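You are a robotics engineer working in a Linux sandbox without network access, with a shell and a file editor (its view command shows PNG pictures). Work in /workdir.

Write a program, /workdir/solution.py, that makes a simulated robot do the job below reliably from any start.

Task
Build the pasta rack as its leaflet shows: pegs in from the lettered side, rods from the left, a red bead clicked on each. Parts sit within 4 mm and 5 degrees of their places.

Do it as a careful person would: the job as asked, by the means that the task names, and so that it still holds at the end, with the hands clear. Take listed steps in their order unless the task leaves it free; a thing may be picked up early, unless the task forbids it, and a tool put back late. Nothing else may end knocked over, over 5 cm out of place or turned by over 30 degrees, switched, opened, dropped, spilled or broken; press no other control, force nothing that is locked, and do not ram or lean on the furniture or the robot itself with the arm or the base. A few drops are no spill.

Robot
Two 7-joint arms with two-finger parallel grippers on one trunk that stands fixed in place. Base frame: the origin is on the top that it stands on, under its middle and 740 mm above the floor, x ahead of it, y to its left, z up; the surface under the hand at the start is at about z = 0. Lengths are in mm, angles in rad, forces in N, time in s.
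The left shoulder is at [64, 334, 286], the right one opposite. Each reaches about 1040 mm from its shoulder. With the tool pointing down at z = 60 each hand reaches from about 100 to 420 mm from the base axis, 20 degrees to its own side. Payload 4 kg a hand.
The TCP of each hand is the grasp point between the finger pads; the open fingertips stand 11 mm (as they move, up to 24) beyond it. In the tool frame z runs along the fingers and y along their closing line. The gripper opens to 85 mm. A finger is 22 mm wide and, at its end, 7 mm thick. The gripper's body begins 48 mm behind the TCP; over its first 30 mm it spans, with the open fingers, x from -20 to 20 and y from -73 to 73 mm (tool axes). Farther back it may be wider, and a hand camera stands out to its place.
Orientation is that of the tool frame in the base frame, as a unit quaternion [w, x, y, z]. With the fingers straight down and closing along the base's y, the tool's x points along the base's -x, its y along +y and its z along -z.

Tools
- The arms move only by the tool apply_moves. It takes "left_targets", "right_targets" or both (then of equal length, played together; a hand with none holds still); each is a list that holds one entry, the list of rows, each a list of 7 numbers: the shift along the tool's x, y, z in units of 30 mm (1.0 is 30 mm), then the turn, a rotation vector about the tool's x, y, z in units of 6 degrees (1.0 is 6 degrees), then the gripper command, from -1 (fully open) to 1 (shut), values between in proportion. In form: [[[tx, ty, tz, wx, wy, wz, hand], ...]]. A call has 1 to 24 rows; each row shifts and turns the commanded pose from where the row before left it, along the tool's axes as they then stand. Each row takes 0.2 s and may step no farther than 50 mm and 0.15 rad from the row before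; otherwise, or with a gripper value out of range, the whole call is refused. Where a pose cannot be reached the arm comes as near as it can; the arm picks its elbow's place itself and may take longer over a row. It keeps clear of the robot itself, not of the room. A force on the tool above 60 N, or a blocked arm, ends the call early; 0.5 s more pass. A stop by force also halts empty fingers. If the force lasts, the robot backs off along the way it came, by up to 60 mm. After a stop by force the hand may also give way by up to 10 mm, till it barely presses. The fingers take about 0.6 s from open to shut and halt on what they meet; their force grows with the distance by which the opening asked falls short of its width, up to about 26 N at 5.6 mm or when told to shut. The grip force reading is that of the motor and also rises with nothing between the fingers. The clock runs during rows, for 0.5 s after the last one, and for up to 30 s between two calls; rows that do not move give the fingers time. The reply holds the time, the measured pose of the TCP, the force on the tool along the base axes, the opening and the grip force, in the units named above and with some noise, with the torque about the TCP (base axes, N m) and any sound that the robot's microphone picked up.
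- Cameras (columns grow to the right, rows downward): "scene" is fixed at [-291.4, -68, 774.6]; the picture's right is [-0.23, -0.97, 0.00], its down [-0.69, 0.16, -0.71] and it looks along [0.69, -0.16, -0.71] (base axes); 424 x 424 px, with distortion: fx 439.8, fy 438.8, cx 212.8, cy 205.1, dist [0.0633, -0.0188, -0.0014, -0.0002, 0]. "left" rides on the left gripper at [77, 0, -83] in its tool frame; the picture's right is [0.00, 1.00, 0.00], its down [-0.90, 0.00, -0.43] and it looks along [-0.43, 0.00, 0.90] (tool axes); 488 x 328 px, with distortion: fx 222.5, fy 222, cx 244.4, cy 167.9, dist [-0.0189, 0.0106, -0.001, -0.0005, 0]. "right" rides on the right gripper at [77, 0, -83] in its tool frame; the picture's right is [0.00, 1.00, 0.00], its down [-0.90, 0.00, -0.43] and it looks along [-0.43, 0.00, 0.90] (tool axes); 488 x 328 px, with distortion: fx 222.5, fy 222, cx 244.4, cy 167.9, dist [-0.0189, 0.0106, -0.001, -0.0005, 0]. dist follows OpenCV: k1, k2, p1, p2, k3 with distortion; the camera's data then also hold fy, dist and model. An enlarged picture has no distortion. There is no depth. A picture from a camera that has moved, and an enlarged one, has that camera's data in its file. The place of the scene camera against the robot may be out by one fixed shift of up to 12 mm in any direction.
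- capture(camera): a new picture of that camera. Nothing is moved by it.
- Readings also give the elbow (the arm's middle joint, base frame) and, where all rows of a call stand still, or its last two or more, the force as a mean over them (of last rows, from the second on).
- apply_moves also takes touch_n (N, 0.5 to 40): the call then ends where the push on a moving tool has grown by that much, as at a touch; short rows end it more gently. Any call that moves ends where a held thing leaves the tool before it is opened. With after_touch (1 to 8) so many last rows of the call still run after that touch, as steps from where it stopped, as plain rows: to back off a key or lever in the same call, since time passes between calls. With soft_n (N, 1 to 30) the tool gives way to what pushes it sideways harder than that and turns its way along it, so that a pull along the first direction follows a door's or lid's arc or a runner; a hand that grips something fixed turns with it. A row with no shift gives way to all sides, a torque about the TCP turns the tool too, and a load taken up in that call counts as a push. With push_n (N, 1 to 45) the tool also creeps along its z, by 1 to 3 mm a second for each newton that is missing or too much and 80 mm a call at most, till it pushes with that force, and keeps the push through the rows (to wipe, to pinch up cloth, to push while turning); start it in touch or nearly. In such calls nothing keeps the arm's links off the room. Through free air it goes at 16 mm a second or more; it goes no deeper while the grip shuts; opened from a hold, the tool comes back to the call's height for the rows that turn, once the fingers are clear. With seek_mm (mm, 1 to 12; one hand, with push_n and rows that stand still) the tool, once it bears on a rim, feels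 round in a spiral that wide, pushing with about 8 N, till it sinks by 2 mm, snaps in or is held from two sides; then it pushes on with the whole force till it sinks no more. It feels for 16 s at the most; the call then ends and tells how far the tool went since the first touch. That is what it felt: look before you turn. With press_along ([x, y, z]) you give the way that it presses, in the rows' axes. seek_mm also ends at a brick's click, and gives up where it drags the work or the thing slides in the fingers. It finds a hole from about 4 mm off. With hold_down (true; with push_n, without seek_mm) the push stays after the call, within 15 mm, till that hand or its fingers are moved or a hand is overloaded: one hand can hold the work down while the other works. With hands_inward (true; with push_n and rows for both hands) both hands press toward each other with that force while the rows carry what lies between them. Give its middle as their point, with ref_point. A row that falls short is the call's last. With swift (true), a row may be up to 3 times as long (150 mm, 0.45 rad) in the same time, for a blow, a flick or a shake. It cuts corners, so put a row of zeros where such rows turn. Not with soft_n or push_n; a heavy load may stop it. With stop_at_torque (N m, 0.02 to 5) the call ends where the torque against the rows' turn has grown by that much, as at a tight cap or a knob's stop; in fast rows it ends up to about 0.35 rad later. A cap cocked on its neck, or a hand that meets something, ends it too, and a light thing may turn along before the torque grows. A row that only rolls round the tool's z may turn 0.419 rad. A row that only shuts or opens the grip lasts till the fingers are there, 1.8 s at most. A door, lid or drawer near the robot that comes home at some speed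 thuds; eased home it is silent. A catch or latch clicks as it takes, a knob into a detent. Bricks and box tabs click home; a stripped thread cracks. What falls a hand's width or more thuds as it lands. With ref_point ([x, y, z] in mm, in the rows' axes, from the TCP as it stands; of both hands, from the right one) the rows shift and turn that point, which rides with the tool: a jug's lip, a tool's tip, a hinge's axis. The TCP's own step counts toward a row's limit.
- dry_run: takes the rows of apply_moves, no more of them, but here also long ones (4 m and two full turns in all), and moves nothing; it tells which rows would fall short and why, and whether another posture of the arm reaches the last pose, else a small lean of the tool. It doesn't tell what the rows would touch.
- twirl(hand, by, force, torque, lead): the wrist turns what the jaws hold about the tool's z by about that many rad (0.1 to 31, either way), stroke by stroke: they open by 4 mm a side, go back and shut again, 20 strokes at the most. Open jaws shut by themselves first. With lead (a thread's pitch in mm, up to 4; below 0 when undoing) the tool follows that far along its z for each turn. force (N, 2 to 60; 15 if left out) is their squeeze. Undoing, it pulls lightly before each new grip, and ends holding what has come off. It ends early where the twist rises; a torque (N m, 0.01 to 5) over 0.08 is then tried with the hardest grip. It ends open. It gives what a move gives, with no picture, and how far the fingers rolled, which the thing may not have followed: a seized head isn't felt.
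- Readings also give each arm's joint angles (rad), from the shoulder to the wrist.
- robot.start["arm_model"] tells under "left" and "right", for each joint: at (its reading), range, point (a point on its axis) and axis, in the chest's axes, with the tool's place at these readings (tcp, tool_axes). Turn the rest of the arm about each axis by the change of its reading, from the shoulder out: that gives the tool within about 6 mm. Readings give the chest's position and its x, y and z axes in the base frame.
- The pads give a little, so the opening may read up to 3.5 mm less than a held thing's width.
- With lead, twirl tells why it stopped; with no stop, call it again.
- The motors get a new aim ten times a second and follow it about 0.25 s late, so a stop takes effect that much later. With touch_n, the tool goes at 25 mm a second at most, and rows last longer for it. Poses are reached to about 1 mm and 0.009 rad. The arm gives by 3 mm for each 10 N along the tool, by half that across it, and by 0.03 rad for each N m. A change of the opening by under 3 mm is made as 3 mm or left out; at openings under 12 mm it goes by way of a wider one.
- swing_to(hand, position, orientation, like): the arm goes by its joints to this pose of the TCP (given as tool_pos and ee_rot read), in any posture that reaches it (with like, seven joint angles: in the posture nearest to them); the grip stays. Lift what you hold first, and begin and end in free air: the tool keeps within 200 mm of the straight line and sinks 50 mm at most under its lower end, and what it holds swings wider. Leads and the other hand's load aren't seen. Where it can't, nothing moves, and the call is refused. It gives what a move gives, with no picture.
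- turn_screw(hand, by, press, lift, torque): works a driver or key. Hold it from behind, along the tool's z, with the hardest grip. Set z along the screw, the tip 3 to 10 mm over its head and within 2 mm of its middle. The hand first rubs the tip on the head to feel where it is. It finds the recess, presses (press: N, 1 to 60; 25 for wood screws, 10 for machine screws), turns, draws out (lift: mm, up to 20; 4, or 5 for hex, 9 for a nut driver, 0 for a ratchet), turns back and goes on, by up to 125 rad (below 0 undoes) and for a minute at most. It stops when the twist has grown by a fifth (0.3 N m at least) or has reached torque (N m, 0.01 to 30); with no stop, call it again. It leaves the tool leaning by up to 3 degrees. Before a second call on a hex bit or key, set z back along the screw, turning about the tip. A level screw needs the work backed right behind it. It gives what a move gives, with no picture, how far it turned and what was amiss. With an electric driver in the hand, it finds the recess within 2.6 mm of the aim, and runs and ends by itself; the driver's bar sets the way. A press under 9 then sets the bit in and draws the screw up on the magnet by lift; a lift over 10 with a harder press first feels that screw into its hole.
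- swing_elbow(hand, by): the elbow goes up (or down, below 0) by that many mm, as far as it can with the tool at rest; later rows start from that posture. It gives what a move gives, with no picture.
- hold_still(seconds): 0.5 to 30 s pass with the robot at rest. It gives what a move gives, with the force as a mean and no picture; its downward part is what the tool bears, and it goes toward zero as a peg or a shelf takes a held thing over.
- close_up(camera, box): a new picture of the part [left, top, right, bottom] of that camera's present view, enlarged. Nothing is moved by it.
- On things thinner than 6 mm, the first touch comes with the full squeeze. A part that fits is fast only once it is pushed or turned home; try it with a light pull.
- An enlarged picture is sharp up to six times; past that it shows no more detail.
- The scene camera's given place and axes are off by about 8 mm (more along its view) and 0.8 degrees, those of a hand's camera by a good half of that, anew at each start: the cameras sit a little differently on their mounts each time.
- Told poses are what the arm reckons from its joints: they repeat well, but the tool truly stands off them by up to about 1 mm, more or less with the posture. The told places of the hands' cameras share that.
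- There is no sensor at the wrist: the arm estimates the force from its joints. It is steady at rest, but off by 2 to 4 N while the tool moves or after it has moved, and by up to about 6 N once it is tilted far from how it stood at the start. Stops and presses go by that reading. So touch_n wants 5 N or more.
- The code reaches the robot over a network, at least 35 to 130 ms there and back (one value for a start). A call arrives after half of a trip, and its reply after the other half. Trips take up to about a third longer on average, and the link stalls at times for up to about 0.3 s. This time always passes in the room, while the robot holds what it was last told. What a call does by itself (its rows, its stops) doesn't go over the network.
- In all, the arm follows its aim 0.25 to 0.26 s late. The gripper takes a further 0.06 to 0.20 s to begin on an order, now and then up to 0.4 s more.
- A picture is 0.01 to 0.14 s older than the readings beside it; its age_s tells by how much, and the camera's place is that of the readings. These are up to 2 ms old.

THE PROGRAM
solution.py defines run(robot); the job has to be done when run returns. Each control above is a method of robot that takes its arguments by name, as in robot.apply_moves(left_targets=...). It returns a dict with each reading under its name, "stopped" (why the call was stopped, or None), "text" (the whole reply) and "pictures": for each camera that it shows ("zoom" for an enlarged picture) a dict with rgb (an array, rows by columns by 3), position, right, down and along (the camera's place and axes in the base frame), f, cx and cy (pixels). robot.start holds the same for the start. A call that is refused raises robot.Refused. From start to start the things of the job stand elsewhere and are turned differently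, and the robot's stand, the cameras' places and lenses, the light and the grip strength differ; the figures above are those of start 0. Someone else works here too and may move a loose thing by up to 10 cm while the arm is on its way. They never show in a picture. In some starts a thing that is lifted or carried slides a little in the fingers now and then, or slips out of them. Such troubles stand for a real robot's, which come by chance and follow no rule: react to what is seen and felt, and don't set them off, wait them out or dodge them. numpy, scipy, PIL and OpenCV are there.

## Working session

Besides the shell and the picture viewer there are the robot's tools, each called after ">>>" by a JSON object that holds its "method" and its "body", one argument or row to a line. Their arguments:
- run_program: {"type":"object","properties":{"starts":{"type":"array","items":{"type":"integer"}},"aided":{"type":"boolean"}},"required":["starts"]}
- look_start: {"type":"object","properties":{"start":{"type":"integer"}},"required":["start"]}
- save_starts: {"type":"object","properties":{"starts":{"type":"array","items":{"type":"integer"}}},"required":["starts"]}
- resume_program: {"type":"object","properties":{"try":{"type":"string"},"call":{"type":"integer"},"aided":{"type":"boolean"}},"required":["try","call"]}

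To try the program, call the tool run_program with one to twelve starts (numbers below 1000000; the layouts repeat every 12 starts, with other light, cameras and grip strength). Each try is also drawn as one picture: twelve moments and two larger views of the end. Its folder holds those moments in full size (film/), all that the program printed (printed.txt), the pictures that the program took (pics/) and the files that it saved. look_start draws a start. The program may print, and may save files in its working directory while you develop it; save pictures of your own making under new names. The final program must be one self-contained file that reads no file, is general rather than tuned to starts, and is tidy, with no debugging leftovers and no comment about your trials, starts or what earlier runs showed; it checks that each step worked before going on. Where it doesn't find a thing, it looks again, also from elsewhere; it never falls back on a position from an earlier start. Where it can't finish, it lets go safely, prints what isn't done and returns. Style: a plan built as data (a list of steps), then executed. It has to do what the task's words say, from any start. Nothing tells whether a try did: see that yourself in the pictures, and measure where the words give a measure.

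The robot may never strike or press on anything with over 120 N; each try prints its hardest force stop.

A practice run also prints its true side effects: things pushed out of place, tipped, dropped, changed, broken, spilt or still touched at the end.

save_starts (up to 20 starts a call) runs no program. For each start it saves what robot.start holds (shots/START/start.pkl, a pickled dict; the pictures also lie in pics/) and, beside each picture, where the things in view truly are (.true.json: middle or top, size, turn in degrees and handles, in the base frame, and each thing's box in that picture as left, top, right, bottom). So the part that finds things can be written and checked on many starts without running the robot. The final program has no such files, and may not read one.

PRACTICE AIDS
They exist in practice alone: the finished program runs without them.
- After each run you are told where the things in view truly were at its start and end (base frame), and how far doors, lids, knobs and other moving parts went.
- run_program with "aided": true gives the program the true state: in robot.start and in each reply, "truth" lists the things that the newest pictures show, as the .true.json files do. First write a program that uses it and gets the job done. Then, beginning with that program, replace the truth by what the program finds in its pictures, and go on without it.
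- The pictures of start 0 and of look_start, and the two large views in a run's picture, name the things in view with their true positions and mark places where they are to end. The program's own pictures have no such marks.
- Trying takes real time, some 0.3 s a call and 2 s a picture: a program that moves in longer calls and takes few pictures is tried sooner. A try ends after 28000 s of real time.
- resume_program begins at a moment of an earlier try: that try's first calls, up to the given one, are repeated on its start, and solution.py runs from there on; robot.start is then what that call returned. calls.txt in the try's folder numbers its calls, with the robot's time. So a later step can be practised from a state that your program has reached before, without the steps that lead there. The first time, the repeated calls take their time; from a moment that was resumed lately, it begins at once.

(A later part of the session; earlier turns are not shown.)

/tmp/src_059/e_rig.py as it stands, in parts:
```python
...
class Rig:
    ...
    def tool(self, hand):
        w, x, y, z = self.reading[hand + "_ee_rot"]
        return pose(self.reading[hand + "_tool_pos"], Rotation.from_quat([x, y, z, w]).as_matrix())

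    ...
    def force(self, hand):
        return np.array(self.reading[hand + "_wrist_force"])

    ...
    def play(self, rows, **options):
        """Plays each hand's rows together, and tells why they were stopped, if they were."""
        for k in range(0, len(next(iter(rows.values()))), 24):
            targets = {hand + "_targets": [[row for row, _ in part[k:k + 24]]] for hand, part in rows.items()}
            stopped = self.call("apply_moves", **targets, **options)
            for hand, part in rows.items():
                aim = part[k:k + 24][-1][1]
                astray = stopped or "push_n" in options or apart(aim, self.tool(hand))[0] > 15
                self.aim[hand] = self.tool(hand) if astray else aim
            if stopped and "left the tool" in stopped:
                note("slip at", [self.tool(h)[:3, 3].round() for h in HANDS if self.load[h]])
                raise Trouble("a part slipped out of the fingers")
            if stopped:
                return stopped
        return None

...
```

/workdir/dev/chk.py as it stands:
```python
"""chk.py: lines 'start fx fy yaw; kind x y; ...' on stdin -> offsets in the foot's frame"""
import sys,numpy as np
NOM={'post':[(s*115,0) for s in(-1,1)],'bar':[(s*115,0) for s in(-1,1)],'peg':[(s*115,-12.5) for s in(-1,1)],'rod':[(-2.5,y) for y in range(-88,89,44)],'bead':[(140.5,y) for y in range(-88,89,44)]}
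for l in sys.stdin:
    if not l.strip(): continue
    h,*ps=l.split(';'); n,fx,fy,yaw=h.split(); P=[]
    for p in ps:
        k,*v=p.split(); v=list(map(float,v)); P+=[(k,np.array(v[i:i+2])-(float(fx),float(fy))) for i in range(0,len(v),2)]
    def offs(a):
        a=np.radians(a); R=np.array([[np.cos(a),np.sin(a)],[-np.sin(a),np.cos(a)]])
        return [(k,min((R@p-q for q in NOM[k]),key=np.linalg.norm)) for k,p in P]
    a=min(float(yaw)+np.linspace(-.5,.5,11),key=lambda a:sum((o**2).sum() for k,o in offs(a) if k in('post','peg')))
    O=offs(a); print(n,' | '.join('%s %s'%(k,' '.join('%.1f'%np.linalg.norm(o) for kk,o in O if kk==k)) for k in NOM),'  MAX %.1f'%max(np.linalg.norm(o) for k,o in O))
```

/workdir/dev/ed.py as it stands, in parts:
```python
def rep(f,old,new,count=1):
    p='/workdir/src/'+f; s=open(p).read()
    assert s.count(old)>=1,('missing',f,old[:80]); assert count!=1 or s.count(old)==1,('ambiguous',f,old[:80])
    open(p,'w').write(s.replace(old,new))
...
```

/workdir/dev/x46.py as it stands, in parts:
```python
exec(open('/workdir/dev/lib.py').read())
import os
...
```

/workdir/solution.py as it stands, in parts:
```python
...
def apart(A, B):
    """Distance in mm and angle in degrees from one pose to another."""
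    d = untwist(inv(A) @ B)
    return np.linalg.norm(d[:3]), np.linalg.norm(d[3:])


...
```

```bash
cd /workdir; python - <<'EOF'
import sys
sys.path.insert(0,'/workdir/dev')
from ed import *
rep('e_rig.py','''                aim = part[k:k + 24][-1][1]
                astray = stopped or "push_n" in options or apart(aim, self.tool(hand))[0] > 15
''','''                aim, give = part[k:k + 24][-1][1], np.linalg.norm(self.force(hand)) / 2
                astray = stopped or "push_n" in options or apart(aim, self.tool(hand))[0] > 15 + give
''')
EOF
sed -n 126,141p src/e_rig.py; grep -n "def force" -A3 src/e_rig.py; python dev/strip.py; wc -l solution.py; python -m py_compile solution.py && echo ok; sed -n 1,40p solution.py; grep -nE "#|open\(|pickle|note\(|truth|print\(|import " solution.py | cut -c1-170
```

```text
    def play(self, rows, **options):
        """Plays each hand's rows together, and tells why they were stopped, if they were."""
        for k in range(0, len(next(iter(rows.values()))), 24):
            targets = {hand + "_targets": [[row for row, _ in part[k:k + 24]]] for hand, part in rows.items()}
            stopped = self.call("apply_moves", **targets, **options)
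            for hand, part in rows.items():
                aim, give = part[k:k + 24][-1][1], np.linalg.norm(self.force(hand)) / 2
                astray = stopped or "push_n" in options or apart(aim, self.tool(hand))[0] > 15 + give
                self.aim[hand] = self.tool(hand) if astray else aim
            if stopped and "left the tool" in stopped:
                note("slip at", [self.tool(h)[:3, 3].round() for h in HANDS if self.load[h]])
                raise Trouble("a part slipped out of the fingers")
            if stopped:
                return stopped
        return None

44:    def force(self, hand):
45-        return np.array(self.reading[hand + "_wrist_force"])
46-
47-    def call(self, name, **arguments):
unused arg sink {'trail'}
unused arg survey {'step'}
unused arg stand {'step'}
unused arg review {'step'}
unused arg dislike {'axes'}
unused arg dislike {'axes'}
undefined set()
unused attrs set() lines 3164 longest 130
3164 solution.py
ok
"""Builds the pasta rack: posts, pegs, cross bars, rods and beads, in the leaflet's order.

Lengths are in mm and poses are 4 x 4 matrices. In the foot's frame x runs from left to right
as seen from the lettered side, y away from that side and z up.
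"""
import functools
import itertools
from collections import Counter, namedtuple

import cv2
import numpy as np
from numpy.linalg import inv
from scipy.spatial.transform import Rotation

HANDS = ("left", "right")
X, Y, Z = np.eye(3)
NO_BALLS = np.zeros((0, 4))


class Trouble(Exception):
    """A step went wrong in a way that another attempt may mend."""


class Want(Trouble):
    """A part can't be found or reached, which few more attempts will change."""


# ------------------------------------------------------------------ geometry

def unit(v):
    v = np.asarray(v, float)
    return v / np.linalg.norm(v, axis=-1, keepdims=True)


def pose(position=(0, 0, 0), axes=None):
    T = np.eye(4)
    T[:3, 3] = position
    if axes is not None:
        T[:3, :3] = axes
    return T
6:import functools
7:import itertools
8:from collections import Counter, namedtuple
10:import cv2
11:import numpy as np
12:from numpy.linalg import inv
13:from scipy.spatial.transform import Rotation
28:# ------------------------------------------------------------------ geometry
99:# ------------------------------------------------------------------ the parts' shapes
314:# ------------------------------------------------------------------ pictures and edge fitting
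559:# ------------------------------------------------------------------ the arms' kinematics and bulk
865:# ------------------------------------------------------------------ driving the robot
890:    # readings
914:    # room
974:    # moves
1117:    # pictures
1208:# ------------------------------------------------------------------ the plan
1242:# ------------------------------------------------------------------ grasps
1563:# ------------------------------------------------------------------ choosing where to build
1679:# ------------------------------------------------------------------ charting the table
1749:# ------------------------------------------------------------------ finding things in the charts
1899:# ------------------------------------------------------------------ handling the parts
2131:# ------------------------------------------------------------------ surveying the table
2380:# ------------------------------------------------------------------ fitting the parts
2814:# ------------------------------------------------------------------ carrying out the plan
2837:    # the actions
3079:    # mending
3143:                print("%s: %s" % (step.name, trouble))
3156:                print("clearing the hands: %s" % trouble)
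3158:        print("Not done: " + ", ".join(dict.fromkeys(step.name for step in left)) if left else "The rack is built.")
```

```bash
cd /workdir; rm -rf /tmp/src_060; cp -r src /tmp/src_060; cp solution.py /tmp/solution_060.py; sed -n 1208,1241p solution.py
```

```text
# ------------------------------------------------------------------ the plan

Step = namedtuple("Step", "name kind action seat way depth mates", defaults=(None, None, None, ()))
ROD_FIRST, ROD_LEAD, BAR_Z = 122.0, 62.0, SOCKET_FLOOR + POST_LENGTH - BAR_SINK
BARS = "left cross bar", "right cross bar"


def leaflet_steps():
    """The steps in the leaflet's order.

    Each gives a part's seat in the foot's frame, its way in (in its own frame), how far that goes,
    and the parts that it goes onto. A rod is threaded halfway, and fed home with a new grip.
    """
    sides = ("left", -SOCKET_X), ("right", SOCKET_X)
    rod_z, face = BAR_Z + BAR_HOLE_Z, SOCKET_X + BAR_SIDE
    steps = [Step(side + " post", "post", "sink", shift(x, 0, SOCKET_FLOOR), -Z, SOCKET_TOP - SOCKET_FLOOR, ("foot",))
             for side, x in sides]
    steps += [Step(side + " peg", "peg", "pin", facing((x, -SOCKET_SIDE, PEG_Z), Y, Z), Z, PEG_SHANK, ("foot", side + " post"))
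              for side, x in sides]
    steps += [Step(side + " cross bar", "bar", "sink", shift(x, 0, BAR_Z), -Z, BAR_SINK, (side + " post",)) for side, x in sides]
    for n, y in enumerate(BAR_HOLES, 1):
        home = facing((-face, y, rod_z), X, Z)
        steps += [Step("rod %d" % n, "rod", "thread", home @ shift(z=ROD_FIRST - ROD_SHAFT), Z, ROD_FIRST, BARS),
                  Step("rod %d" % n, "rod", "feed", home, Z, ROD_SHAFT - 2 * SOCKET_X, BARS[1:])]
    for n, y in enumerate(BAR_HOLES, 1):
        home = facing((ROD_SHAFT - face - BEAD_SINK, y, rod_z), X, Z)
        steps += [Step("bead %d" % n, "bead", "click", home, -Z, BEAD_SINK, ("rod %d" % n,))]
    return steps


FITTINGS = leaflet_steps()
PLAN = [Step("look at the table", None, "survey"), Step("foot", "foot", "stand"), *FITTINGS, Step("last look", None, "review")]
```

>>> {"method": "run_program", "body": {
  "starts": [136,137,138,139,140,141,142,143,144,145,146,147]
}}

```text
start 136: the program ran to its end; ended at 1498 s after 1034 calls; force stops 0; side effects: none; picture: runs/060_start136/film.png
truly, at the start (base frame, mm): rack foot middle [282.0, 182.0, 27.0], turned 16.0 degrees; rack post middle [528.0, -208.0, 9.0], turned 101.0 degrees; cross bar middle [390.0, -105.0, 22.0], turned 1.0 degrees; locking peg middle [306.0, -298.0, 8.0], turned -86.0 degrees; rack post middle [443.0, -210.0, 9.0], turned 89.0 degrees; cross bar middle [310.0, -153.0, 22.0], turned -5.0 degrees; locking peg middle [260.0, -361.0, 8.0], turned -83.0 degrees; drying rod middle [169.0, 493.0, 19.0], turned 9.0 degrees; drying rod middle [214.0, 500.0, 19.0], turned 9.0 degrees; drying rod middle [260.0, 507.0, 19.0], turned 9.0 degrees; drying rod middle [305.0, 514.0, 19.0], turned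 9.0 degrees; drying rod middle [351.0, 521.0, 19.0], turned 9.0 degrees; end bead middle [172.0, 1.0, 11.0], turned 11.0 degrees; end bead middle [237.0, -43.0, 11.0], turned -21.0 degrees; end bead middle [125.0, -43.0, 11.0], turned -134.0 degrees; end bead middle [171.0, -148.0, 11.0], turned -18.0 degrees
truly, at the end (base frame, mm): rack foot middle [319.0, 174.0, 27.0], turned -85.0 degrees; rack post middle [329.0, 60.0, 135.0], turned 95.0 degrees; cross bar middle [309.0, 288.0, 254.0], turned -84.0 degrees; locking peg middle [317.0, 59.0, 39.0], turned -85.0 degrees; rack post middle [309.0, 288.0, 135.0], turned 96.0 degrees; cross bar middle [330.0, 61.0, 254.0], turned -84.0 degrees; locking peg middle [296.0, 288.0, 39.0], turned -84.0 degrees; drying rod middle [362.0, 181.0, 262.0], turned 5.0 degrees; drying rod middle [319.0, 176.0, 262.0], turned 6.0 degrees; drying rod middle [406.0, 187.0, 262.0], turned 5.0 degrees; drying rod middle [275.0, 171.0, 262.0], turned 6.0 degrees; drying rod middle [231.0, 169.0, 262.0], turned 5.0 degrees; end bead middle [333.0, 33.0, 262.0], turned -174.0 degrees; end bead middle [289.0, 29.0, 262.0], turned 6.0 degrees; end bead middle [375.0, 39.0, 262.0], turned 5.0 degrees; end bead middle [244.0, 27.0, 262.0], turned 5.0 degrees
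right peg: something unknown lies in the hand's way
bead 2: not in its seat: rod 2
The rack is built.

start 137: the program ran to its end; ended at 1815 s after 1272 calls; force stops 0; side effects: none; picture: runs/060_start137/film.png
truly, at the start (base frame, mm): rack foot middle [284.0, 451.0, 27.0], turned 3.0 degrees; rack post middle [604.0, 25.0, 9.0], turned 52.0 degrees; cross bar middle [331.0, 246.0, 22.0], turned 20.0 degrees; rack post middle [398.0, 4.0, 9.0], turned 79.0 degrees; cross bar middle [453.0, -228.0, 22.0], turned 86.0 degrees; locking peg middle [245.0, -162.0, 8.0], turned -111.0 degrees; drying rod middle [199.0, 764.0, 19.0], turned -22.0 degrees; drying rod middle [242.0, 747.0, 19.0], turned -22.0 degrees; drying rod middle [285.0, 730.0, 19.0], turned -22.0 degrees; drying rod middle [328.0, 713.0, 19.0], turned -22.0 degrees; drying rod middle [371.0, 697.0, 19.0], turned -22.0 degrees; end bead middle [249.0, 234.0, 11.0], turned 134.0 degrees; end bead middle [244.0, 116.0, 11.0], turned -106.0 degrees; end bead middle [114.0, -91.0, 11.0], turned 77.0 degrees; leaflet middle [577.0, 377.0, 133.0], turned -94.0 degrees; rod rest middle [286.0, 731.0, 10.0], turned -112.0 degrees
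truly, at the end (base frame, mm): rack foot middle [365.0, 331.0, 27.0], turned -80.0 degrees; rack post middle [344.0, 443.0, 135.0], turned -80.0 degrees; cross bar middle [345.0, 441.0, 254.0], turned -81.0 degrees; locking peg middle [332.0, 441.0, 39.0], turned -78.0 degrees; rack post middle [385.0, 218.0, 135.0], turned 100.0 degrees; cross bar middle [385.0, 218.0, 254.0], turned -80.0 degrees; locking peg middle [373.0, 216.0, 39.0], turned -80.0 degrees; drying rod middle [451.0, 346.0, 262.0], turned 10.0 degrees; drying rod middle [408.0, 339.0, 262.0], turned 10.0 degrees; drying rod middle [364.0, 332.0, 262.0], turned 10.0 degrees; drying rod middle [321.0, 324.0, 262.0], turned 10.0 degrees; drying rod middle [278.0, 316.0, 262.0], turned 10.0 degrees; end bead middle [477.0, 205.0, 262.0], turned -170.0 degrees
foot: the fingers did not get hold of the foot
right peg: right peg does not go into the foot
The rack is built.

start 138: the program ran to its end; ended at 2160 s after 1487 calls; force stops 0; side effects: none; picture: runs/060_start138/film.png
truly, at the start (base frame, mm): rack foot middle [206.0, 55.0, 27.0], turned 108.0 degrees; rack post middle [492.0, -290.0, 9.0], turned 91.0 degrees; cross bar middle [583.0, -330.0, 22.0], turned 164.0 degrees; locking peg middle [359.0, -301.0, 8.0], turned -77.0 degrees; rack post middle [445.0, -300.0, 9.0], turned 90.0 degrees; cross bar middle [375.0, -143.0, 22.0], turned -12.0 degrees; locking peg middle [366.0, -399.0, 8.0], turned -113.0 degrees; drying rod middle [152.0, 410.0, 19.0], turned 5.0 degrees; drying rod middle [197.0, 414.0, 19.0], turned 5.0 degrees; drying rod middle [243.0, 418.0, 19.0], turned 5.0 degrees; drying rod middle [289.0, 422.0, 19.0], turned 5.0 degrees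; drying rod middle [335.0, 426.0, 19.0], turned 5.0 degrees; end bead middle [255.0, -172.0, 11.0], turned -137.0 degrees; end bead middle [187.0, -147.0, 11.0], turned -73.0 degrees; end bead middle [124.0, -201.0, 11.0], turned 60.0 degrees; end bead middle [228.0, -318.0, 11.0], turned -8.0 degrees
truly, at the end (base frame, mm): rack foot middle [363.0, 0.0, 27.0], turned -90.0 degrees; rack post middle [363.0, 115.0, 135.0], turned 90.0 degrees; cross bar middle [363.0, -113.0, 254.0], turned -90.0 degrees; locking peg middle [351.0, -115.0, 39.0], turned -90.0 degrees; rack post middle [363.0, -114.0, 135.0], turned 90.0 degrees; cross bar middle [363.0, 114.0, 254.0], turned -90.0 degrees; locking peg middle [350.0, 116.0, 39.0], turned -90.0 degrees; drying rod middle [408.0, 2.0, 262.0], turned 0.0 degrees; drying rod middle [363.0, 3.0, 262.0], turned -179.0 degrees; drying rod middle [451.0, 4.0, 262.0], turned 0.0 degrees; drying rod middle [319.0, 2.0, 262.0], turned -180.0 degrees; drying rod middle [275.0, 3.0, 262.0], turned -180.0 degrees; end bead middle [408.0, -141.0, 262.0], turned 0.0 degrees; end bead middle [275.0, -140.0, 262.0], turned -180.0 degrees; end bead middle [364.0, -140.0, 262.0], turned 0.0 degrees; end bead middle [319.0, -141.0, 262.0], turned 0.0 degrees
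left cross bar: a part slipped out of the fingers
left cross bar: the left cross bar does not go in
bead 1: the right arm was stopped on its way: stopped (right hand): the held thing left the tool; the commanded pose is now the measured one
bead 5: no bead can be brought to its seat
bead 5: no bead can be brought to its seat
bead 5: no bead can be brought to its seat
bead 5: no bead is to be found
Not done: bead 5, last look

start 139: the program ran to its end; ended at 1599 s after 1122 calls; force stops 0; side effects: none; picture: runs/060_start139/film.png
truly, at the start (base frame, mm): rack foot middle [258.0, 317.0, 27.0], turned -92.0 degrees; rack post middle [555.0, 18.0, 9.0], turned 79.0 degrees; cross bar middle [251.0, 22.0, 22.0], turned 3.0 degrees; locking peg middle [257.0, -132.0, 8.0], turned -110.0 degrees; rack post middle [359.0, -11.0, 9.0], turned 103.0 degrees; cross bar middle [223.0, -289.0, 22.0], turned 60.0 degrees; locking peg middle [190.0, -196.0, 8.0], turned -92.0 degrees; drying rod middle [172.0, 680.0, 19.0], turned -1.0 degrees; drying rod middle [217.0, 679.0, 19.0], turned -1.0 degrees; drying rod middle [263.0, 678.0, 19.0], turned -1.0 degrees; drying rod middle [309.0, 677.0, 19.0], turned -1.0 degrees; drying rod middle [355.0, 676.0, 19.0], turned -1.0 degrees; end bead middle [121.0, 186.0, 11.0], turned -178.0 degrees; end bead middle [173.0, 103.0, 11.0], turned 11.0 degrees; end bead middle [51.0, 85.0, 11.0], turned -31.0 degrees; end bead middle [146.0, 48.0, 11.0], turned -134.0 degrees
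truly, at the end (base frame, mm): rack foot middle [330.0, 302.0, 27.0], turned -90.0 degrees; rack post middle [330.0, 416.0, 135.0], turned 90.0 degrees; cross bar middle [330.0, 415.0, 254.0], turned 89.0 degrees; locking peg middle [317.0, 416.0, 39.0], turned -91.0 degrees; rack post middle [330.0, 187.0, 135.0], turned 90.0 degrees; cross bar middle [330.0, 187.0, 254.0], turned -89.0 degrees; locking peg middle [318.0, 187.0, 39.0], turned -90.0 degrees; drying rod middle [286.0, 303.0, 262.0], turned 0.0 degrees; drying rod middle [330.0, 304.0, 262.0], turned 0.0 degrees; drying rod middle [417.0, 302.0, 262.0], turned 0.0 degrees; drying rod middle [374.0, 303.0, 262.0], turned 0.0 degrees; drying rod middle [242.0, 304.0, 262.0], turned 0.0 degrees; end bead middle [374.0, 160.0, 262.0], turned 180.0 degrees; end bead middle [331.0, 161.0, 262.0], turned 0.0 degrees; end bead middle [286.0, 160.0, 262.0], turned 180.0 degrees; end bead middle [242.0, 161.0, 262.0], turned 180.0 degrees
bead 4: bead 4 has shifted in the fingers
The rack is built.

start 140: the program ran to its end; ended at 1448 s after 980 calls; force stops 0; side effects: none; picture: runs/060_start140/film.png
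truly, at the start (base frame, mm): rack foot middle [244.0, 258.0, 27.0], turned -95.0 degrees; rack post middle [548.0, -122.0, 9.0], turned 64.0 degrees; cross bar middle [422.0, 229.0, 22.0], turned 159.0 degrees; locking peg middle [348.0, -133.0, 8.0], turned -77.0 degrees; rack post middle [426.0, -58.0, 9.0], turned 90.0 degrees; cross bar middle [167.0, -139.0, 22.0], turned 27.0 degrees; locking peg middle [404.0, -233.0, 8.0], turned -61.0 degrees; drying rod middle [178.0, 594.0, 19.0], turned 16.0 degrees; drying rod middle [222.0, 607.0, 19.0], turned 16.0 degrees; drying rod middle [266.0, 619.0, 19.0], turned 16.0 degrees; drying rod middle [310.0, 632.0, 19.0], turned 16.0 degrees; drying rod middle [355.0, 645.0, 19.0], turned 16.0 degrees; end bead middle [257.0, 62.0, 11.0], turned -104.0 degrees; end bead middle [64.0, 108.0, 11.0], turned 113.0 degrees; end bead middle [173.0, 34.0, 11.0], turned -102.0 degrees; end bead middle [260.0, -91.0, 11.0], turned -71.0 degrees
truly, at the end (base frame, mm): rack foot middle [269.0, 271.0, 27.0], turned -90.0 degrees; rack post middle [269.0, 384.0, 135.0], turned 90.0 degrees; cross bar middle [269.0, 383.0, 254.0], turned -91.0 degrees; locking peg middle [255.0, 385.0, 39.0], turned -90.0 degrees; cross bar middle [269.0, 156.0, 254.0], turned 89.0 degrees; drying rod middle [225.0, 271.0, 262.0], turned 0.0 degrees; drying rod middle [269.0, 271.0, 262.0], turned 0.0 degrees; drying rod middle [356.0, 269.0, 262.0], turned 0.0 degrees; drying rod middle [181.0, 271.0, 262.0], turned 0.0 degrees; drying rod middle [312.0, 270.0, 262.0], turned 0.0 degrees; end bead middle [356.0, 126.0, 262.0], turned 0.0 degrees; end bead middle [313.0, 127.0, 262.0], turned 0.0 degrees; end bead middle [269.0, 128.0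, 262.0], turned 0.0 degrees; end bead middle [224.0, 128.0, 262.0], turned 179.0 degrees; end bead middle [181.0, 128.0, 262.0], turned 0.0 degrees
left cross bar: the left post is not where it was
left cross bar: the left post is not where it was
The rack is built.

start 141: the program ran to its end; ended at 1302 s after 938 calls; force stops 0; side effects: none; picture: runs/060_start141/film.png
truly, at the start (base frame, mm): rack foot middle [265.0, 173.0, 27.0], turned 14.0 degrees; rack post middle [573.0, -194.0, 9.0], turned 117.0 degrees; cross bar middle [334.0, -158.0, 22.0], turned -8.0 degrees; locking peg middle [314.0, -295.0, 8.0], turned -98.0 degrees; rack post middle [428.0, -71.0, 9.0], turned 79.0 degrees; cross bar middle [111.0, -107.0, 22.0], turned -5.0 degrees; locking peg middle [314.0, -367.0, 8.0], turned -60.0 degrees; drying rod middle [166.0, 546.0, 19.0], turned -18.0 degrees; drying rod middle [209.0, 532.0, 19.0], turned -18.0 degrees; drying rod middle [253.0, 518.0, 19.0], turned -18.0 degrees; drying rod middle [297.0, 504.0, 19.0], turned -18.0 degrees; drying rod middle [341.0, 490.0, 19.0], turned -18.0 degrees; end bead middle [218.0, 16.0, 11.0], turned 28.0 degrees; end bead middle [164.0, -100.0, 11.0], turned -64.0 degrees; end bead middle [301.0, -5.0, 11.0], turned 62.0 degrees; end bead middle [257.0, -152.0, 11.0], turned 57.0 degrees
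truly, at the end (base frame, mm): rack foot middle [330.0, 180.0, 27.0], turned -80.0 degrees; rack post middle [310.0, 292.0, 135.0], turned 100.0 degrees; cross bar middle [310.0, 292.0, 254.0], turned -81.0 degrees; locking peg middle [298.0, 291.0, 39.0], turned -80.0 degrees; cross bar middle [350.0, 67.0, 254.0], turned 100.0 degrees; locking peg middle [337.0, 64.0, 39.0], turned -79.0 degrees; drying rod middle [373.0, 189.0, 262.0], turned 10.0 degrees; drying rod middle [242.0, 167.0, 262.0], turned -170.0 degrees; drying rod middle [416.0, 195.0, 262.0], turned 10.0 degrees; drying rod middle [329.0, 182.0, 262.0], turned -170.0 degrees; drying rod middle [286.0, 174.0, 262.0], turned -170.0 degrees; end bead middle [311.0, 34.0, 262.0], turned 10.0 degrees; end bead middle [397.0, 48.0, 262.0], turned 10.0 degrees; end bead middle [354.0, 41.0, 262.0], turned -170.0 degrees; end bead middle [267.0, 27.0, 262.0], turned 10.0 degrees; end bead middle [441.0, 54.0, 262.0], turned -170.0 degrees
The rack is built.

start 142: the program ran to its end; ended at 1931 s after 1279 calls; force stops 0; side effects: none; picture: runs/060_start142/film.png
truly, at the start (base frame, mm): rack foot middle [283.0, 58.0, 27.0], turned -94.0 degrees; rack post middle [521.0, -237.0, 9.0], turned 92.0 degrees; cross bar middle [393.0, -183.0, 22.0], turned 2.0 degrees; locking peg middle [249.0, -380.0, 8.0], turned -95.0 degrees; rack post middle [460.0, -289.0, 9.0], turned 92.0 degrees; cross bar middle [334.0, -255.0, 22.0], turned -6.0 degrees; locking peg middle [324.0, -465.0, 8.0], turned -72.0 degrees; drying rod middle [257.0, 393.0, 19.0], turned 0.0 degrees; drying rod middle [303.0, 392.0, 19.0], turned 0.0 degrees; drying rod middle [349.0, 392.0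, 19.0], turned 0.0 degrees; drying rod middle [395.0, 392.0, 19.0], turned 0.0 degrees; drying rod middle [441.0, 392.0, 19.0], turned 0.0 degrees; end bead middle [257.0, -128.0, 11.0], turned -57.0 degrees; end bead middle [88.0, -181.0, 11.0], turned -26.0 degrees; end bead middle [146.0, -208.0, 11.0], turned -114.0 degrees; end bead middle [133.0, -302.0, 11.0], turned 43.0 degrees
truly, at the end (base frame, mm): rack foot middle [420.0, 29.0, 27.0], turned -89.0 degrees; rack post middle [421.0, -86.0, 135.0], turned 90.0 degrees; cross bar middle [419.0, 142.0, 254.0], turned 90.0 degrees; locking peg middle [409.0, -87.0, 39.0], turned -90.0 degrees; rack post middle [419.0, 143.0, 135.0], turned 90.0 degrees; cross bar middle [421.0, -86.0, 254.0], turned 90.0 degrees; locking peg middle [406.0, 144.0, 39.0], turned -90.0 degrees; drying rod middle [464.0, 30.0, 262.0], turned 1.0 degrees; drying rod middle [420.0, 30.0, 262.0], turned 1.0 degrees; drying rod middle [508.0, 29.0, 262.0], turned 0.0 degrees; drying rod middle [376.0, 30.0, 262.0], turned -179.0 degrees; drying rod middle [332.0, 31.0, 262.0], turned -179.0 degrees; end bead middle [334.0, -112.0, 262.0], turned 1.0 degrees; end bead middle [422.0, -113.0, 262.0], turned 1.0 degrees; end bead middle [378.0, -113.0, 262.0], turned -179.0 degrees; end bead middle [509.0, -114.0, 262.0], turned -179.0 degrees
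foot: not all parts are to be found
foot: the right arm was stopped on its way: stopped (right hand): the held thing left the tool; the commanded pose is now the measured one
foot: not all parts are to be found
foot: the bar has not stayed where it was put
bead 1: the right arm was stopped on its way: stopped (right hand): the held thing left the tool; the commanded pose is now the measured one
The rack is built.

start 143: the program ran to its end; ended at 1881 s after 1175 calls; force stops 0; side effects: none; picture: runs/060_start143/film.png
truly, at the start (base frame, mm): rack foot middle [299.0, 212.0, 27.0], turned -29.0 degrees; rack post middle [291.0, -256.0, 9.0], turned 29.0 degrees; cross bar middle [184.0, -64.0, 22.0], turned -47.0 degrees; locking peg middle [35.0, -154.0, 8.0], turned -135.0 degrees; rack post middle [168.0, -165.0, 9.0], turned 48.0 degrees; cross bar middle [98.0, -20.0, 22.0], turned -39.0 degrees; locking peg middle [18.0, -205.0, 8.0], turned -156.0 degrees; drying rod middle [477.0, 547.0, 19.0], turned -60.0 degrees; drying rod middle [500.0, 507.0, 19.0], turned -60.0 degrees; drying rod middle [523.0, 467.0, 19.0], turned -60.0 degrees; drying rod middle [546.0, 427.0, 19.0], turned -60.0 degrees; drying rod middle [568.0, 387.0, 19.0], turned -60.0 degrees; end bead middle [133.0, 135.0, 11.0], turned -154.0 degrees; end bead middle [43.0, 118.0, 11.0], turned 158.0 degrees; end bead middle [30.0, 173.0, 11.0], turned -134.0 degrees; end bead middle [96.0, 72.0, 11.0], turned 175.0 degrees
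truly, at the end (base frame, mm): rack foot middle [301.0, 240.0, 27.0], turned -100.0 degrees; rack post middle [282.0, 127.0, 135.0], turned 80.0 degrees; cross bar middle [321.0, 352.0, 254.0], turned 80.0 degrees; locking peg middle [270.0, 130.0, 39.0], turned -100.0 degrees; rack post middle [321.0, 353.0, 135.0], turned -100.0 degrees; cross bar middle [282.0, 127.0, 254.0], turned 80.0 degrees; locking peg middle [308.0, 355.0, 39.0], turned -101.0 degrees; drying rod middle [215.0, 257.0, 262.0], turned -10.0 degrees; drying rod middle [346.0, 235.0, 262.0], turned -10.0 degrees; drying rod middle [388.0, 227.0, 262.0], turned -10.0 degrees; drying rod middle [259.0, 249.0, 262.0], turned -10.0 degrees; drying rod middle [302.0, 242.0, 262.0], turned -10.0 degrees; end bead middle [190.0, 116.0, 262.0], turned 170.0 degrees; end bead middle [277.0, 101.0, 262.0], turned -10.0 degrees; end bead middle [364.0, 86.0, 262.0], turned -10.0 degrees; end bead middle [234.0, 108.0, 262.0], turned 170.0 degrees
The rack is built.

start 144: the program ran to its end; ended at 2584 s after 1718 calls; force stops 0; side effects: none; picture: runs/060_start144/film.png
truly, at the start (base frame, mm): rack foot middle [345.0, -319.0, 27.0], turned -145.0 degrees; rack post middle [796.0, -339.0, 9.0], turned 130.0 degrees; cross bar middle [607.0, -434.0, 22.0], turned 23.0 degrees; locking peg middle [681.0, -564.0, 8.0], turned -40.0 degrees; rack post middle [765.0, -438.0, 9.0], turned 148.0 degrees; cross bar middle [889.0, -305.0, 22.0], turned -126.0 degrees; locking peg middle [768.0, -606.0, 8.0], turned -24.0 degrees; drying rod middle [123.0, -183.0, 19.0], turned 53.0 degrees; drying rod middle [151.0, -146.0, 19.0], turned 53.0 degrees; drying rod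 middle [179.0, -110.0, 19.0], turned 53.0 degrees; drying rod middle [207.0, -73.0, 19.0], turned 53.0 degrees; drying rod middle [234.0, -37.0, 19.0], turned 53.0 degrees; end bead middle [445.0, -444.0, 11.0], turned 88.0 degrees; end bead middle [500.0, -481.0, 11.0], turned -86.0 degrees; end bead middle [541.0, -509.0, 11.0], turned -122.0 degrees; end bead middle [390.0, -616.0, 11.0], turned 0.0 degrees
truly, at the end (base frame, mm): rack foot middle [353.0, -296.0, 27.0], turned 63.0 degrees; rack post middle [405.0, -194.0, 135.0], turned -117.0 degrees; cross bar middle [301.0, -399.0, 254.0], turned 63.0 degrees; locking peg middle [313.0, -405.0, 39.0], turned 65.0 degrees; rack post middle [301.0, -399.0, 135.0], turned -117.0 degrees; cross bar middle [405.0, -194.0, 254.0], turned -117.0 degrees; locking peg middle [416.0, -200.0, 39.0], turned 62.0 degrees; drying rod middle [312.0, -278.0, 262.0], turned 153.0 degrees; drying rod middle [391.0, -319.0, 262.0], turned 153.0 degrees; drying rod middle [273.0, -258.0, 262.0], turned 153.0 degrees; drying rod middle [430.0, -338.0, 262.0], turned -27.0 degrees; drying rod middle [352.0, -299.0, 262.0], turned 153.0 degrees; end bead middle [495.0, -210.0, 262.0], turned -27.0 degrees; end bead middle [456.0, -192.0, 262.0], turned -27.0 degrees; end bead middle [338.0, -131.0, 262.0], turned -27.0 degrees; end bead middle [416.0, -171.0, 262.0], turned 153.0 degrees
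right cross bar: the fingers met something on their way to the bar
right cross bar: the fingers met something on their way to the bar
bead 5: no bead can be brought to its seat
bead 5: no bead can be brought to its seat
The rack is built.

start 145: the program ran to its end; ended at 1378 s after 955 calls; force stops 0; side effects: none; picture: runs/060_start145/film.png
truly, at the start (base frame, mm): rack foot middle [321.0, 212.0, 27.0], turned 2.0 degrees; rack post middle [595.0, -193.0, 9.0], turned 117.0 degrees; cross bar middle [394.0, -129.0, 22.0], turned -3.0 degrees; locking peg middle [237.0, -266.0, 8.0], turned -107.0 degrees; rack post middle [465.0, -157.0, 9.0], turned 84.0 degrees; cross bar middle [191.0, -44.0, 22.0], turned 96.0 degrees; locking peg middle [380.0, -276.0, 8.0], turned -114.0 degrees; drying rod middle [199.0, 485.0, 19.0], turned -9.0 degrees; drying rod middle [245.0, 478.0, 19.0], turned -9.0 degrees; drying rod middle [290.0, 471.0, 19.0], turned -9.0 degrees; drying rod middle [335.0, 463.0, 19.0], turned -9.0 degrees; drying rod middle [381.0, 456.0, 19.0], turned -9.0 degrees; end bead middle [154.0, 76.0, 11.0], turned -164.0 degrees; end bead middle [134.0, -102.0, 11.0], turned 157.0 degrees; end bead middle [267.0, -115.0, 11.0], turned -62.0 degrees; end bead middle [141.0, -166.0, 11.0], turned -160.0 degrees
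truly, at the end (base frame, mm): rack foot middle [361.0, 119.0, 27.0], turned -80.0 degrees; cross bar middle [341.0, 231.0, 254.0], turned 99.0 degrees; locking peg middle [368.0, 4.0, 39.0], turned -81.0 degrees; rack post middle [341.0, 232.0, 135.0], turned 100.0 degrees; cross bar middle [381.0, 7.0, 254.0], turned -80.0 degrees; locking peg middle [328.0, 231.0, 39.0], turned -79.0 degrees; drying rod middle [404.0, 129.0, 262.0], turned 10.0 degrees; drying rod middle [361.0, 122.0, 262.0], turned -170.0 degrees; drying rod middle [448.0, 135.0, 262.0], turned 10.0 degrees; drying rod middle [274.0, 107.0, 262.0], turned -170.0 degrees; drying rod middle [317.0, 113.0, 262.0], turned -170.0 degrees; end bead middle [298.0, -34.0, 262.0], turned -170.0 degrees; end bead middle [385.0, -19.0, 262.0], turned -170.0 degrees; end bead middle [341.0, -28.0, 262.0], turned 10.0 degrees; end bead middle [428.0, -12.0, 262.0], turned -170.0 degrees; end bead middle [471.0, -6.0, 262.0], turned -170.0 degrees
The rack is built.

start 146: the program ran to its end; ended at 2009 s after 1381 calls; force stops 0; side effects: none; picture: runs/060_start146/film.png
truly, at the start (base frame, mm): rack foot middle [175.0, 62.0, 27.0], turned 102.0 degrees; rack post middle [523.0, -202.0, 9.0], turned 106.0 degrees; cross bar middle [388.0, -260.0, 22.0], turned -3.0 degrees; locking peg middle [186.0, -421.0, 8.0], turned -123.0 degrees; rack post middle [445.0, -300.0, 9.0], turned 90.0 degrees; cross bar middle [310.0, -248.0, 22.0], turned -170.0 degrees; locking peg middle [285.0, -442.0, 8.0], turned -89.0 degrees; drying rod middle [186.0, 454.0, 19.0], turned -21.0 degrees; drying rod middle [229.0, 437.0, 19.0], turned -21.0 degrees; drying rod middle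 [272.0, 420.0, 19.0], turned -21.0 degrees; drying rod middle [314.0, 404.0, 19.0], turned -21.0 degrees; drying rod middle [357.0, 387.0, 19.0], turned -21.0 degrees; end bead middle [228.0, -138.0, 11.0], turned -109.0 degrees; end bead middle [132.0, -155.0, 11.0], turned -39.0 degrees; end bead middle [212.0, -266.0, 11.0], turned 127.0 degrees; end bead middle [30.0, -232.0, 11.0], turned -62.0 degrees
truly, at the end (base frame, mm): rack foot middle [391.0, 30.0, 27.0], turned -90.0 degrees; rack post middle [391.0, 144.0, 135.0], turned 90.0 degrees; cross bar middle [391.0, 144.0, 254.0], turned -90.0 degrees; locking peg middle [378.0, -85.0, 39.0], turned -90.0 degrees; rack post middle [390.0, -85.0, 135.0], turned 90.0 degrees; cross bar middle [390.0, -85.0, 254.0], turned -90.0 degrees; locking peg middle [379.0, 145.0, 39.0], turned -91.0 degrees; drying rod middle [435.0, 32.0, 262.0], turned 0.0 degrees; drying rod middle [390.0, 31.0, 262.0], turned 0.0 degrees; drying rod middle [478.0, 34.0, 262.0], turned 0.0 degrees; drying rod middle [347.0, 31.0, 262.0], turned 180.0 degrees; drying rod middle [302.0, 32.0, 262.0], turned 180.0 degrees; end bead middle [302.0, -111.0, 262.0], turned 180.0 degrees; end bead middle [390.0, -112.0, 262.0], turned 0.0 degrees; end bead middle [478.0, -109.0, 262.0], turned 180.0 degrees; end bead middle [435.0, -111.0, 262.0], turned 0.0 degrees
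foot: the right arm was stopped on its way: stopped (right hand): the held thing left the tool; the commanded pose is now the measured one
foot: the foot has shifted in the fingers
bead 2: the right arm was stopped on its way: stopped (right hand): the held thing left the tool; the commanded pose is now the measured one
bead 2: the right arm was stopped on its way: stopped (right hand): the held thing left the tool; the commanded pose is now the measured one
bead 2: the right arm was stopped on its way: stopped (right hand): the held thing left the tool; the commanded pose is now the measured one
The rack is built.

start 147: the program ran to its end; ended at 1432 s after 1000 calls; force stops 0; side effects: none; picture: runs/060_start147/film.png
truly, at the start (base frame, mm): rack foot middle [286.0, 207.0, 27.0], turned 19.0 degrees; rack post middle [543.0, -147.0, 9.0], turned 108.0 degrees; cross bar middle [385.0, -182.0, 22.0], turned 4.0 degrees; locking peg middle [308.0, -264.0, 8.0], turned -77.0 degrees; rack post middle [450.0, -240.0, 9.0], turned 88.0 degrees; cross bar middle [323.0, -126.0, 22.0], turned 0.0 degrees; locking peg middle [270.0, -336.0, 8.0], turned -123.0 degrees; drying rod middle [229.0, 479.0, 19.0], turned 2.0 degrees; drying rod middle [275.0, 481.0, 19.0], turned 2.0 degrees; drying rod middle [321.0, 483.0, 19.0], turned 2.0 degrees; drying rod middle [367.0, 485.0, 19.0], turned 2.0 degrees; drying rod middle [413.0, 487.0, 19.0], turned 2.0 degrees; end bead middle [222.0, -37.0, 11.0], turned -134.0 degrees; end bead middle [197.0, -118.0, 11.0], turned -104.0 degrees; end bead middle [276.0, -103.0, 11.0], turned -155.0 degrees; end bead middle [107.0, -162.0, 11.0], turned 143.0 degrees
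truly, at the end (base frame, mm): rack foot middle [333.0, 150.0, 27.0], turned -91.0 degrees; rack post middle [335.0, 264.0, 135.0], turned 89.0 degrees; cross bar middle [332.0, 36.0, 254.0], turned -91.0 degrees; rack post middle [332.0, 35.0, 135.0], turned 89.0 degrees; cross bar middle [335.0, 263.0, 254.0], turned 89.0 degrees; locking peg middle [322.0, 266.0, 39.0], turned -90.0 degrees; drying rod middle [333.0, 151.0, 262.0], turned -1.0 degrees; drying rod middle [377.0, 151.0, 262.0], turned -1.0 degrees; drying rod middle [421.0, 149.0, 262.0], turned -1.0 degrees; drying rod middle [245.0, 153.0, 262.0], turned -1.0 degrees; drying rod middle [290.0, 152.0, 262.0], turned -1.0 degrees; end bead middle [288.0, 9.0, 262.0], turned 179.0 degrees; end bead middle [243.0, 10.0, 262.0], turned -1.0 degrees; end bead middle [331.0, 8.0, 262.0], turned 179.0 degrees; end bead middle [418.0, 6.0, 262.0], turned 179.0 degrees; end bead middle [375.0, 8.0, 262.0], turned 179.0 degrees
foot: the foot is not where it was
left cross bar: a part slipped out of the fingers
The rack is built.
```

```bash
cd /workdir; cmp solution.py /tmp/solution_060.py && echo same; python dev/chk.py <<'EOF'
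136 319 174 -85; post 329 60 309 288; bar 309 288 330 61; peg 317 59 296 288; rod 362 181 319 176 406 187 275 171 231 169; bead 333 33 289 29 375 39 244 27
137 365 331 -80; post 344 443 385 218; bar 345 441 385 218; peg 332 441 373 216; rod 451 346 408 339 364 332 321 324 278 316; bead 477 205
138 363 0 -90; post 363 115 363 -114; bar 363 -113 363 114; peg 351 -115 350 116; rod 408 2 363 3 451 4 319 2 275 3; bead 408 -141 275 -140 364 -140 319 -141
139 330 302 -90; post 330 416 330 187; bar 330 415 330 187; peg 317 416 318 187; rod 286 303 330 304 417 302 374 303 242 304; bead 374 160 331 161 286 160 242 161
140 269 271 -90; post 269 384; bar 269 383 269 156; peg 255 385; rod 225 271 269 271 356 269 181 271 312 270; bead 356 126 313 127 269 128 224 128 181 128
141 330 180 -80; post 310 292; bar 310 292 350 67; peg 298 291 337 64; rod 373 189 242 167 416 195 329 182 286 174; bead 311 34 397 48 354 41 267 27 441 54
142 420 29 -89; post 421 -86 419 143; bar 419 142 421 -86; peg 409 -87 406 144; rod 464 30 420 30 508 29 376 30 332 31; bead 334 -112 422 -113 378 -113 509 -114
143 301 240 -100; post 282 127 321 353; bar 321 352 282 127; peg 270 130 308 355; rod 215 257 346 235 388 227 259 249 302 242; bead 190 116 277 101 364 86 234 108
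144 353 -296 63; post 405 -194 301 -399; bar 301 -399 405 -194; peg 313 -405 416 -200; rod 312 -278 391 -319 273 -258 430 -338 352 -299; bead 495 -210 456 -192 338 -131 416 -171
145 361 119 -80; post 341 232; bar 341 231 381 7; peg 368 4 328 231; rod 404 129 361 122 448 135 274 107 317 113; bead 298 -34 385 -19 341 -28 428 -12 471 -6
146 391 30 -90; post 391 144 390 -85; bar 391 144 390 -85; peg 378 -85 379 145; rod 435 32 390 31 478 34 347 31 302 32; bead 302 -111 390 -112 478 -109 435 -111
147 333 150 -91; post 335 264 332 35; bar 332 36 335 263; peg 322 266; rod 333 151 377 151 421 149 245 153 290 152; bead 288 9 243 10 331 8 418 6 375 8
EOF
ls runs/060_start138/film | tail -4; ls runs/060_start138 | head
```

```text
same
136 post 0.6 0.6 | bar 0.6 1.7 | peg 0.7 0.7 | rod 0.9 0.5 2.7 1.6 0.4 | bead 1.8 1.8 1.1 0.8   MAX 2.7
137 post 1.2 0.6 | bar 3.2 0.6 | peg 0.9 0.5 | rod 3.2 2.3 1.6 1.6 1.7 | bead 3.5   MAX 3.5
138 post 0.2 1.0 | bar 2.0 1.0 | peg 0.3 1.1 | rod 1.2 0.5 1.3 0.4 0.7 | bead 1.0 0.7 0.9 0.5   MAX 2.0
139 post 1.0 0.2 | bar 2.0 0.2 | peg 1.0 0.3 | rod 1.4 0.5 2.8 1.6 0.3 | bead 1.6 0.9 1.4 0.4   MAX 2.8
140 post 2.2 | bar 3.1 0.8 | peg 1.1 | rod 2.2 2.5 5.2 1.9 3.9 | bead 5.5 3.9 2.7 3.0 2.1   MAX 5.5
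141 post 1.3 | bar 1.3 0.4 | peg 0.2 0.7 | rod 1.0 0.9 2.6 0.7 0.9 | bead 0.2 1.3 0.6 0.7 2.7   MAX 2.7
142 post 0.2 1.0 | bar 2.0 0.2 | peg 0.9 0.3 | rod 2.0 1.5 3.4 1.0 0.4 | bead 0.7 1.6 1.2 3.5   MAX 3.5
143 post 0.5 0.7 | bar 1.5 0.5 | peg 1.4 0.5 | rod 0.4 1.2 0.7 1.3 0.7 | bead 0.7 0.6 0.7 0.9   MAX 1.5
144 post 0.7 0.4 | bar 0.4 0.7 | peg 1.0 1.0 | rod 0.7 0.9 0.6 0.4 0.8 | bead 0.3 1.6 0.2 0.5   MAX 1.6
145 post 0.3 | bar 1.3 1.3 | peg 0.8 1.2 | rod 0.1 0.7 1.9 0.8 0.9 | bead 1.0 0.5 1.5 0.8 2.2   MAX 2.2
146 post 1.1 0.6 | bar 1.1 0.6 | peg 0.1 0.1 | rod 0.3 1.8 2.1 1.7 1.3 | bead 1.0 1.6 1.9 0.6   MAX 2.1
147 post 1.1 0.6 | bar 1.2 2.0 | peg 0.8 | rod 1.5 0.9 2.3 0.7 1.5 | bead 1.5 0.7 1.5 2.5 0.9   MAX 2.5
08_1251s.png
09_1462s.png
10_1806s.png
11_2160s.png
calls.txt
film
film.png
pics
printed.txt
solution.py
```

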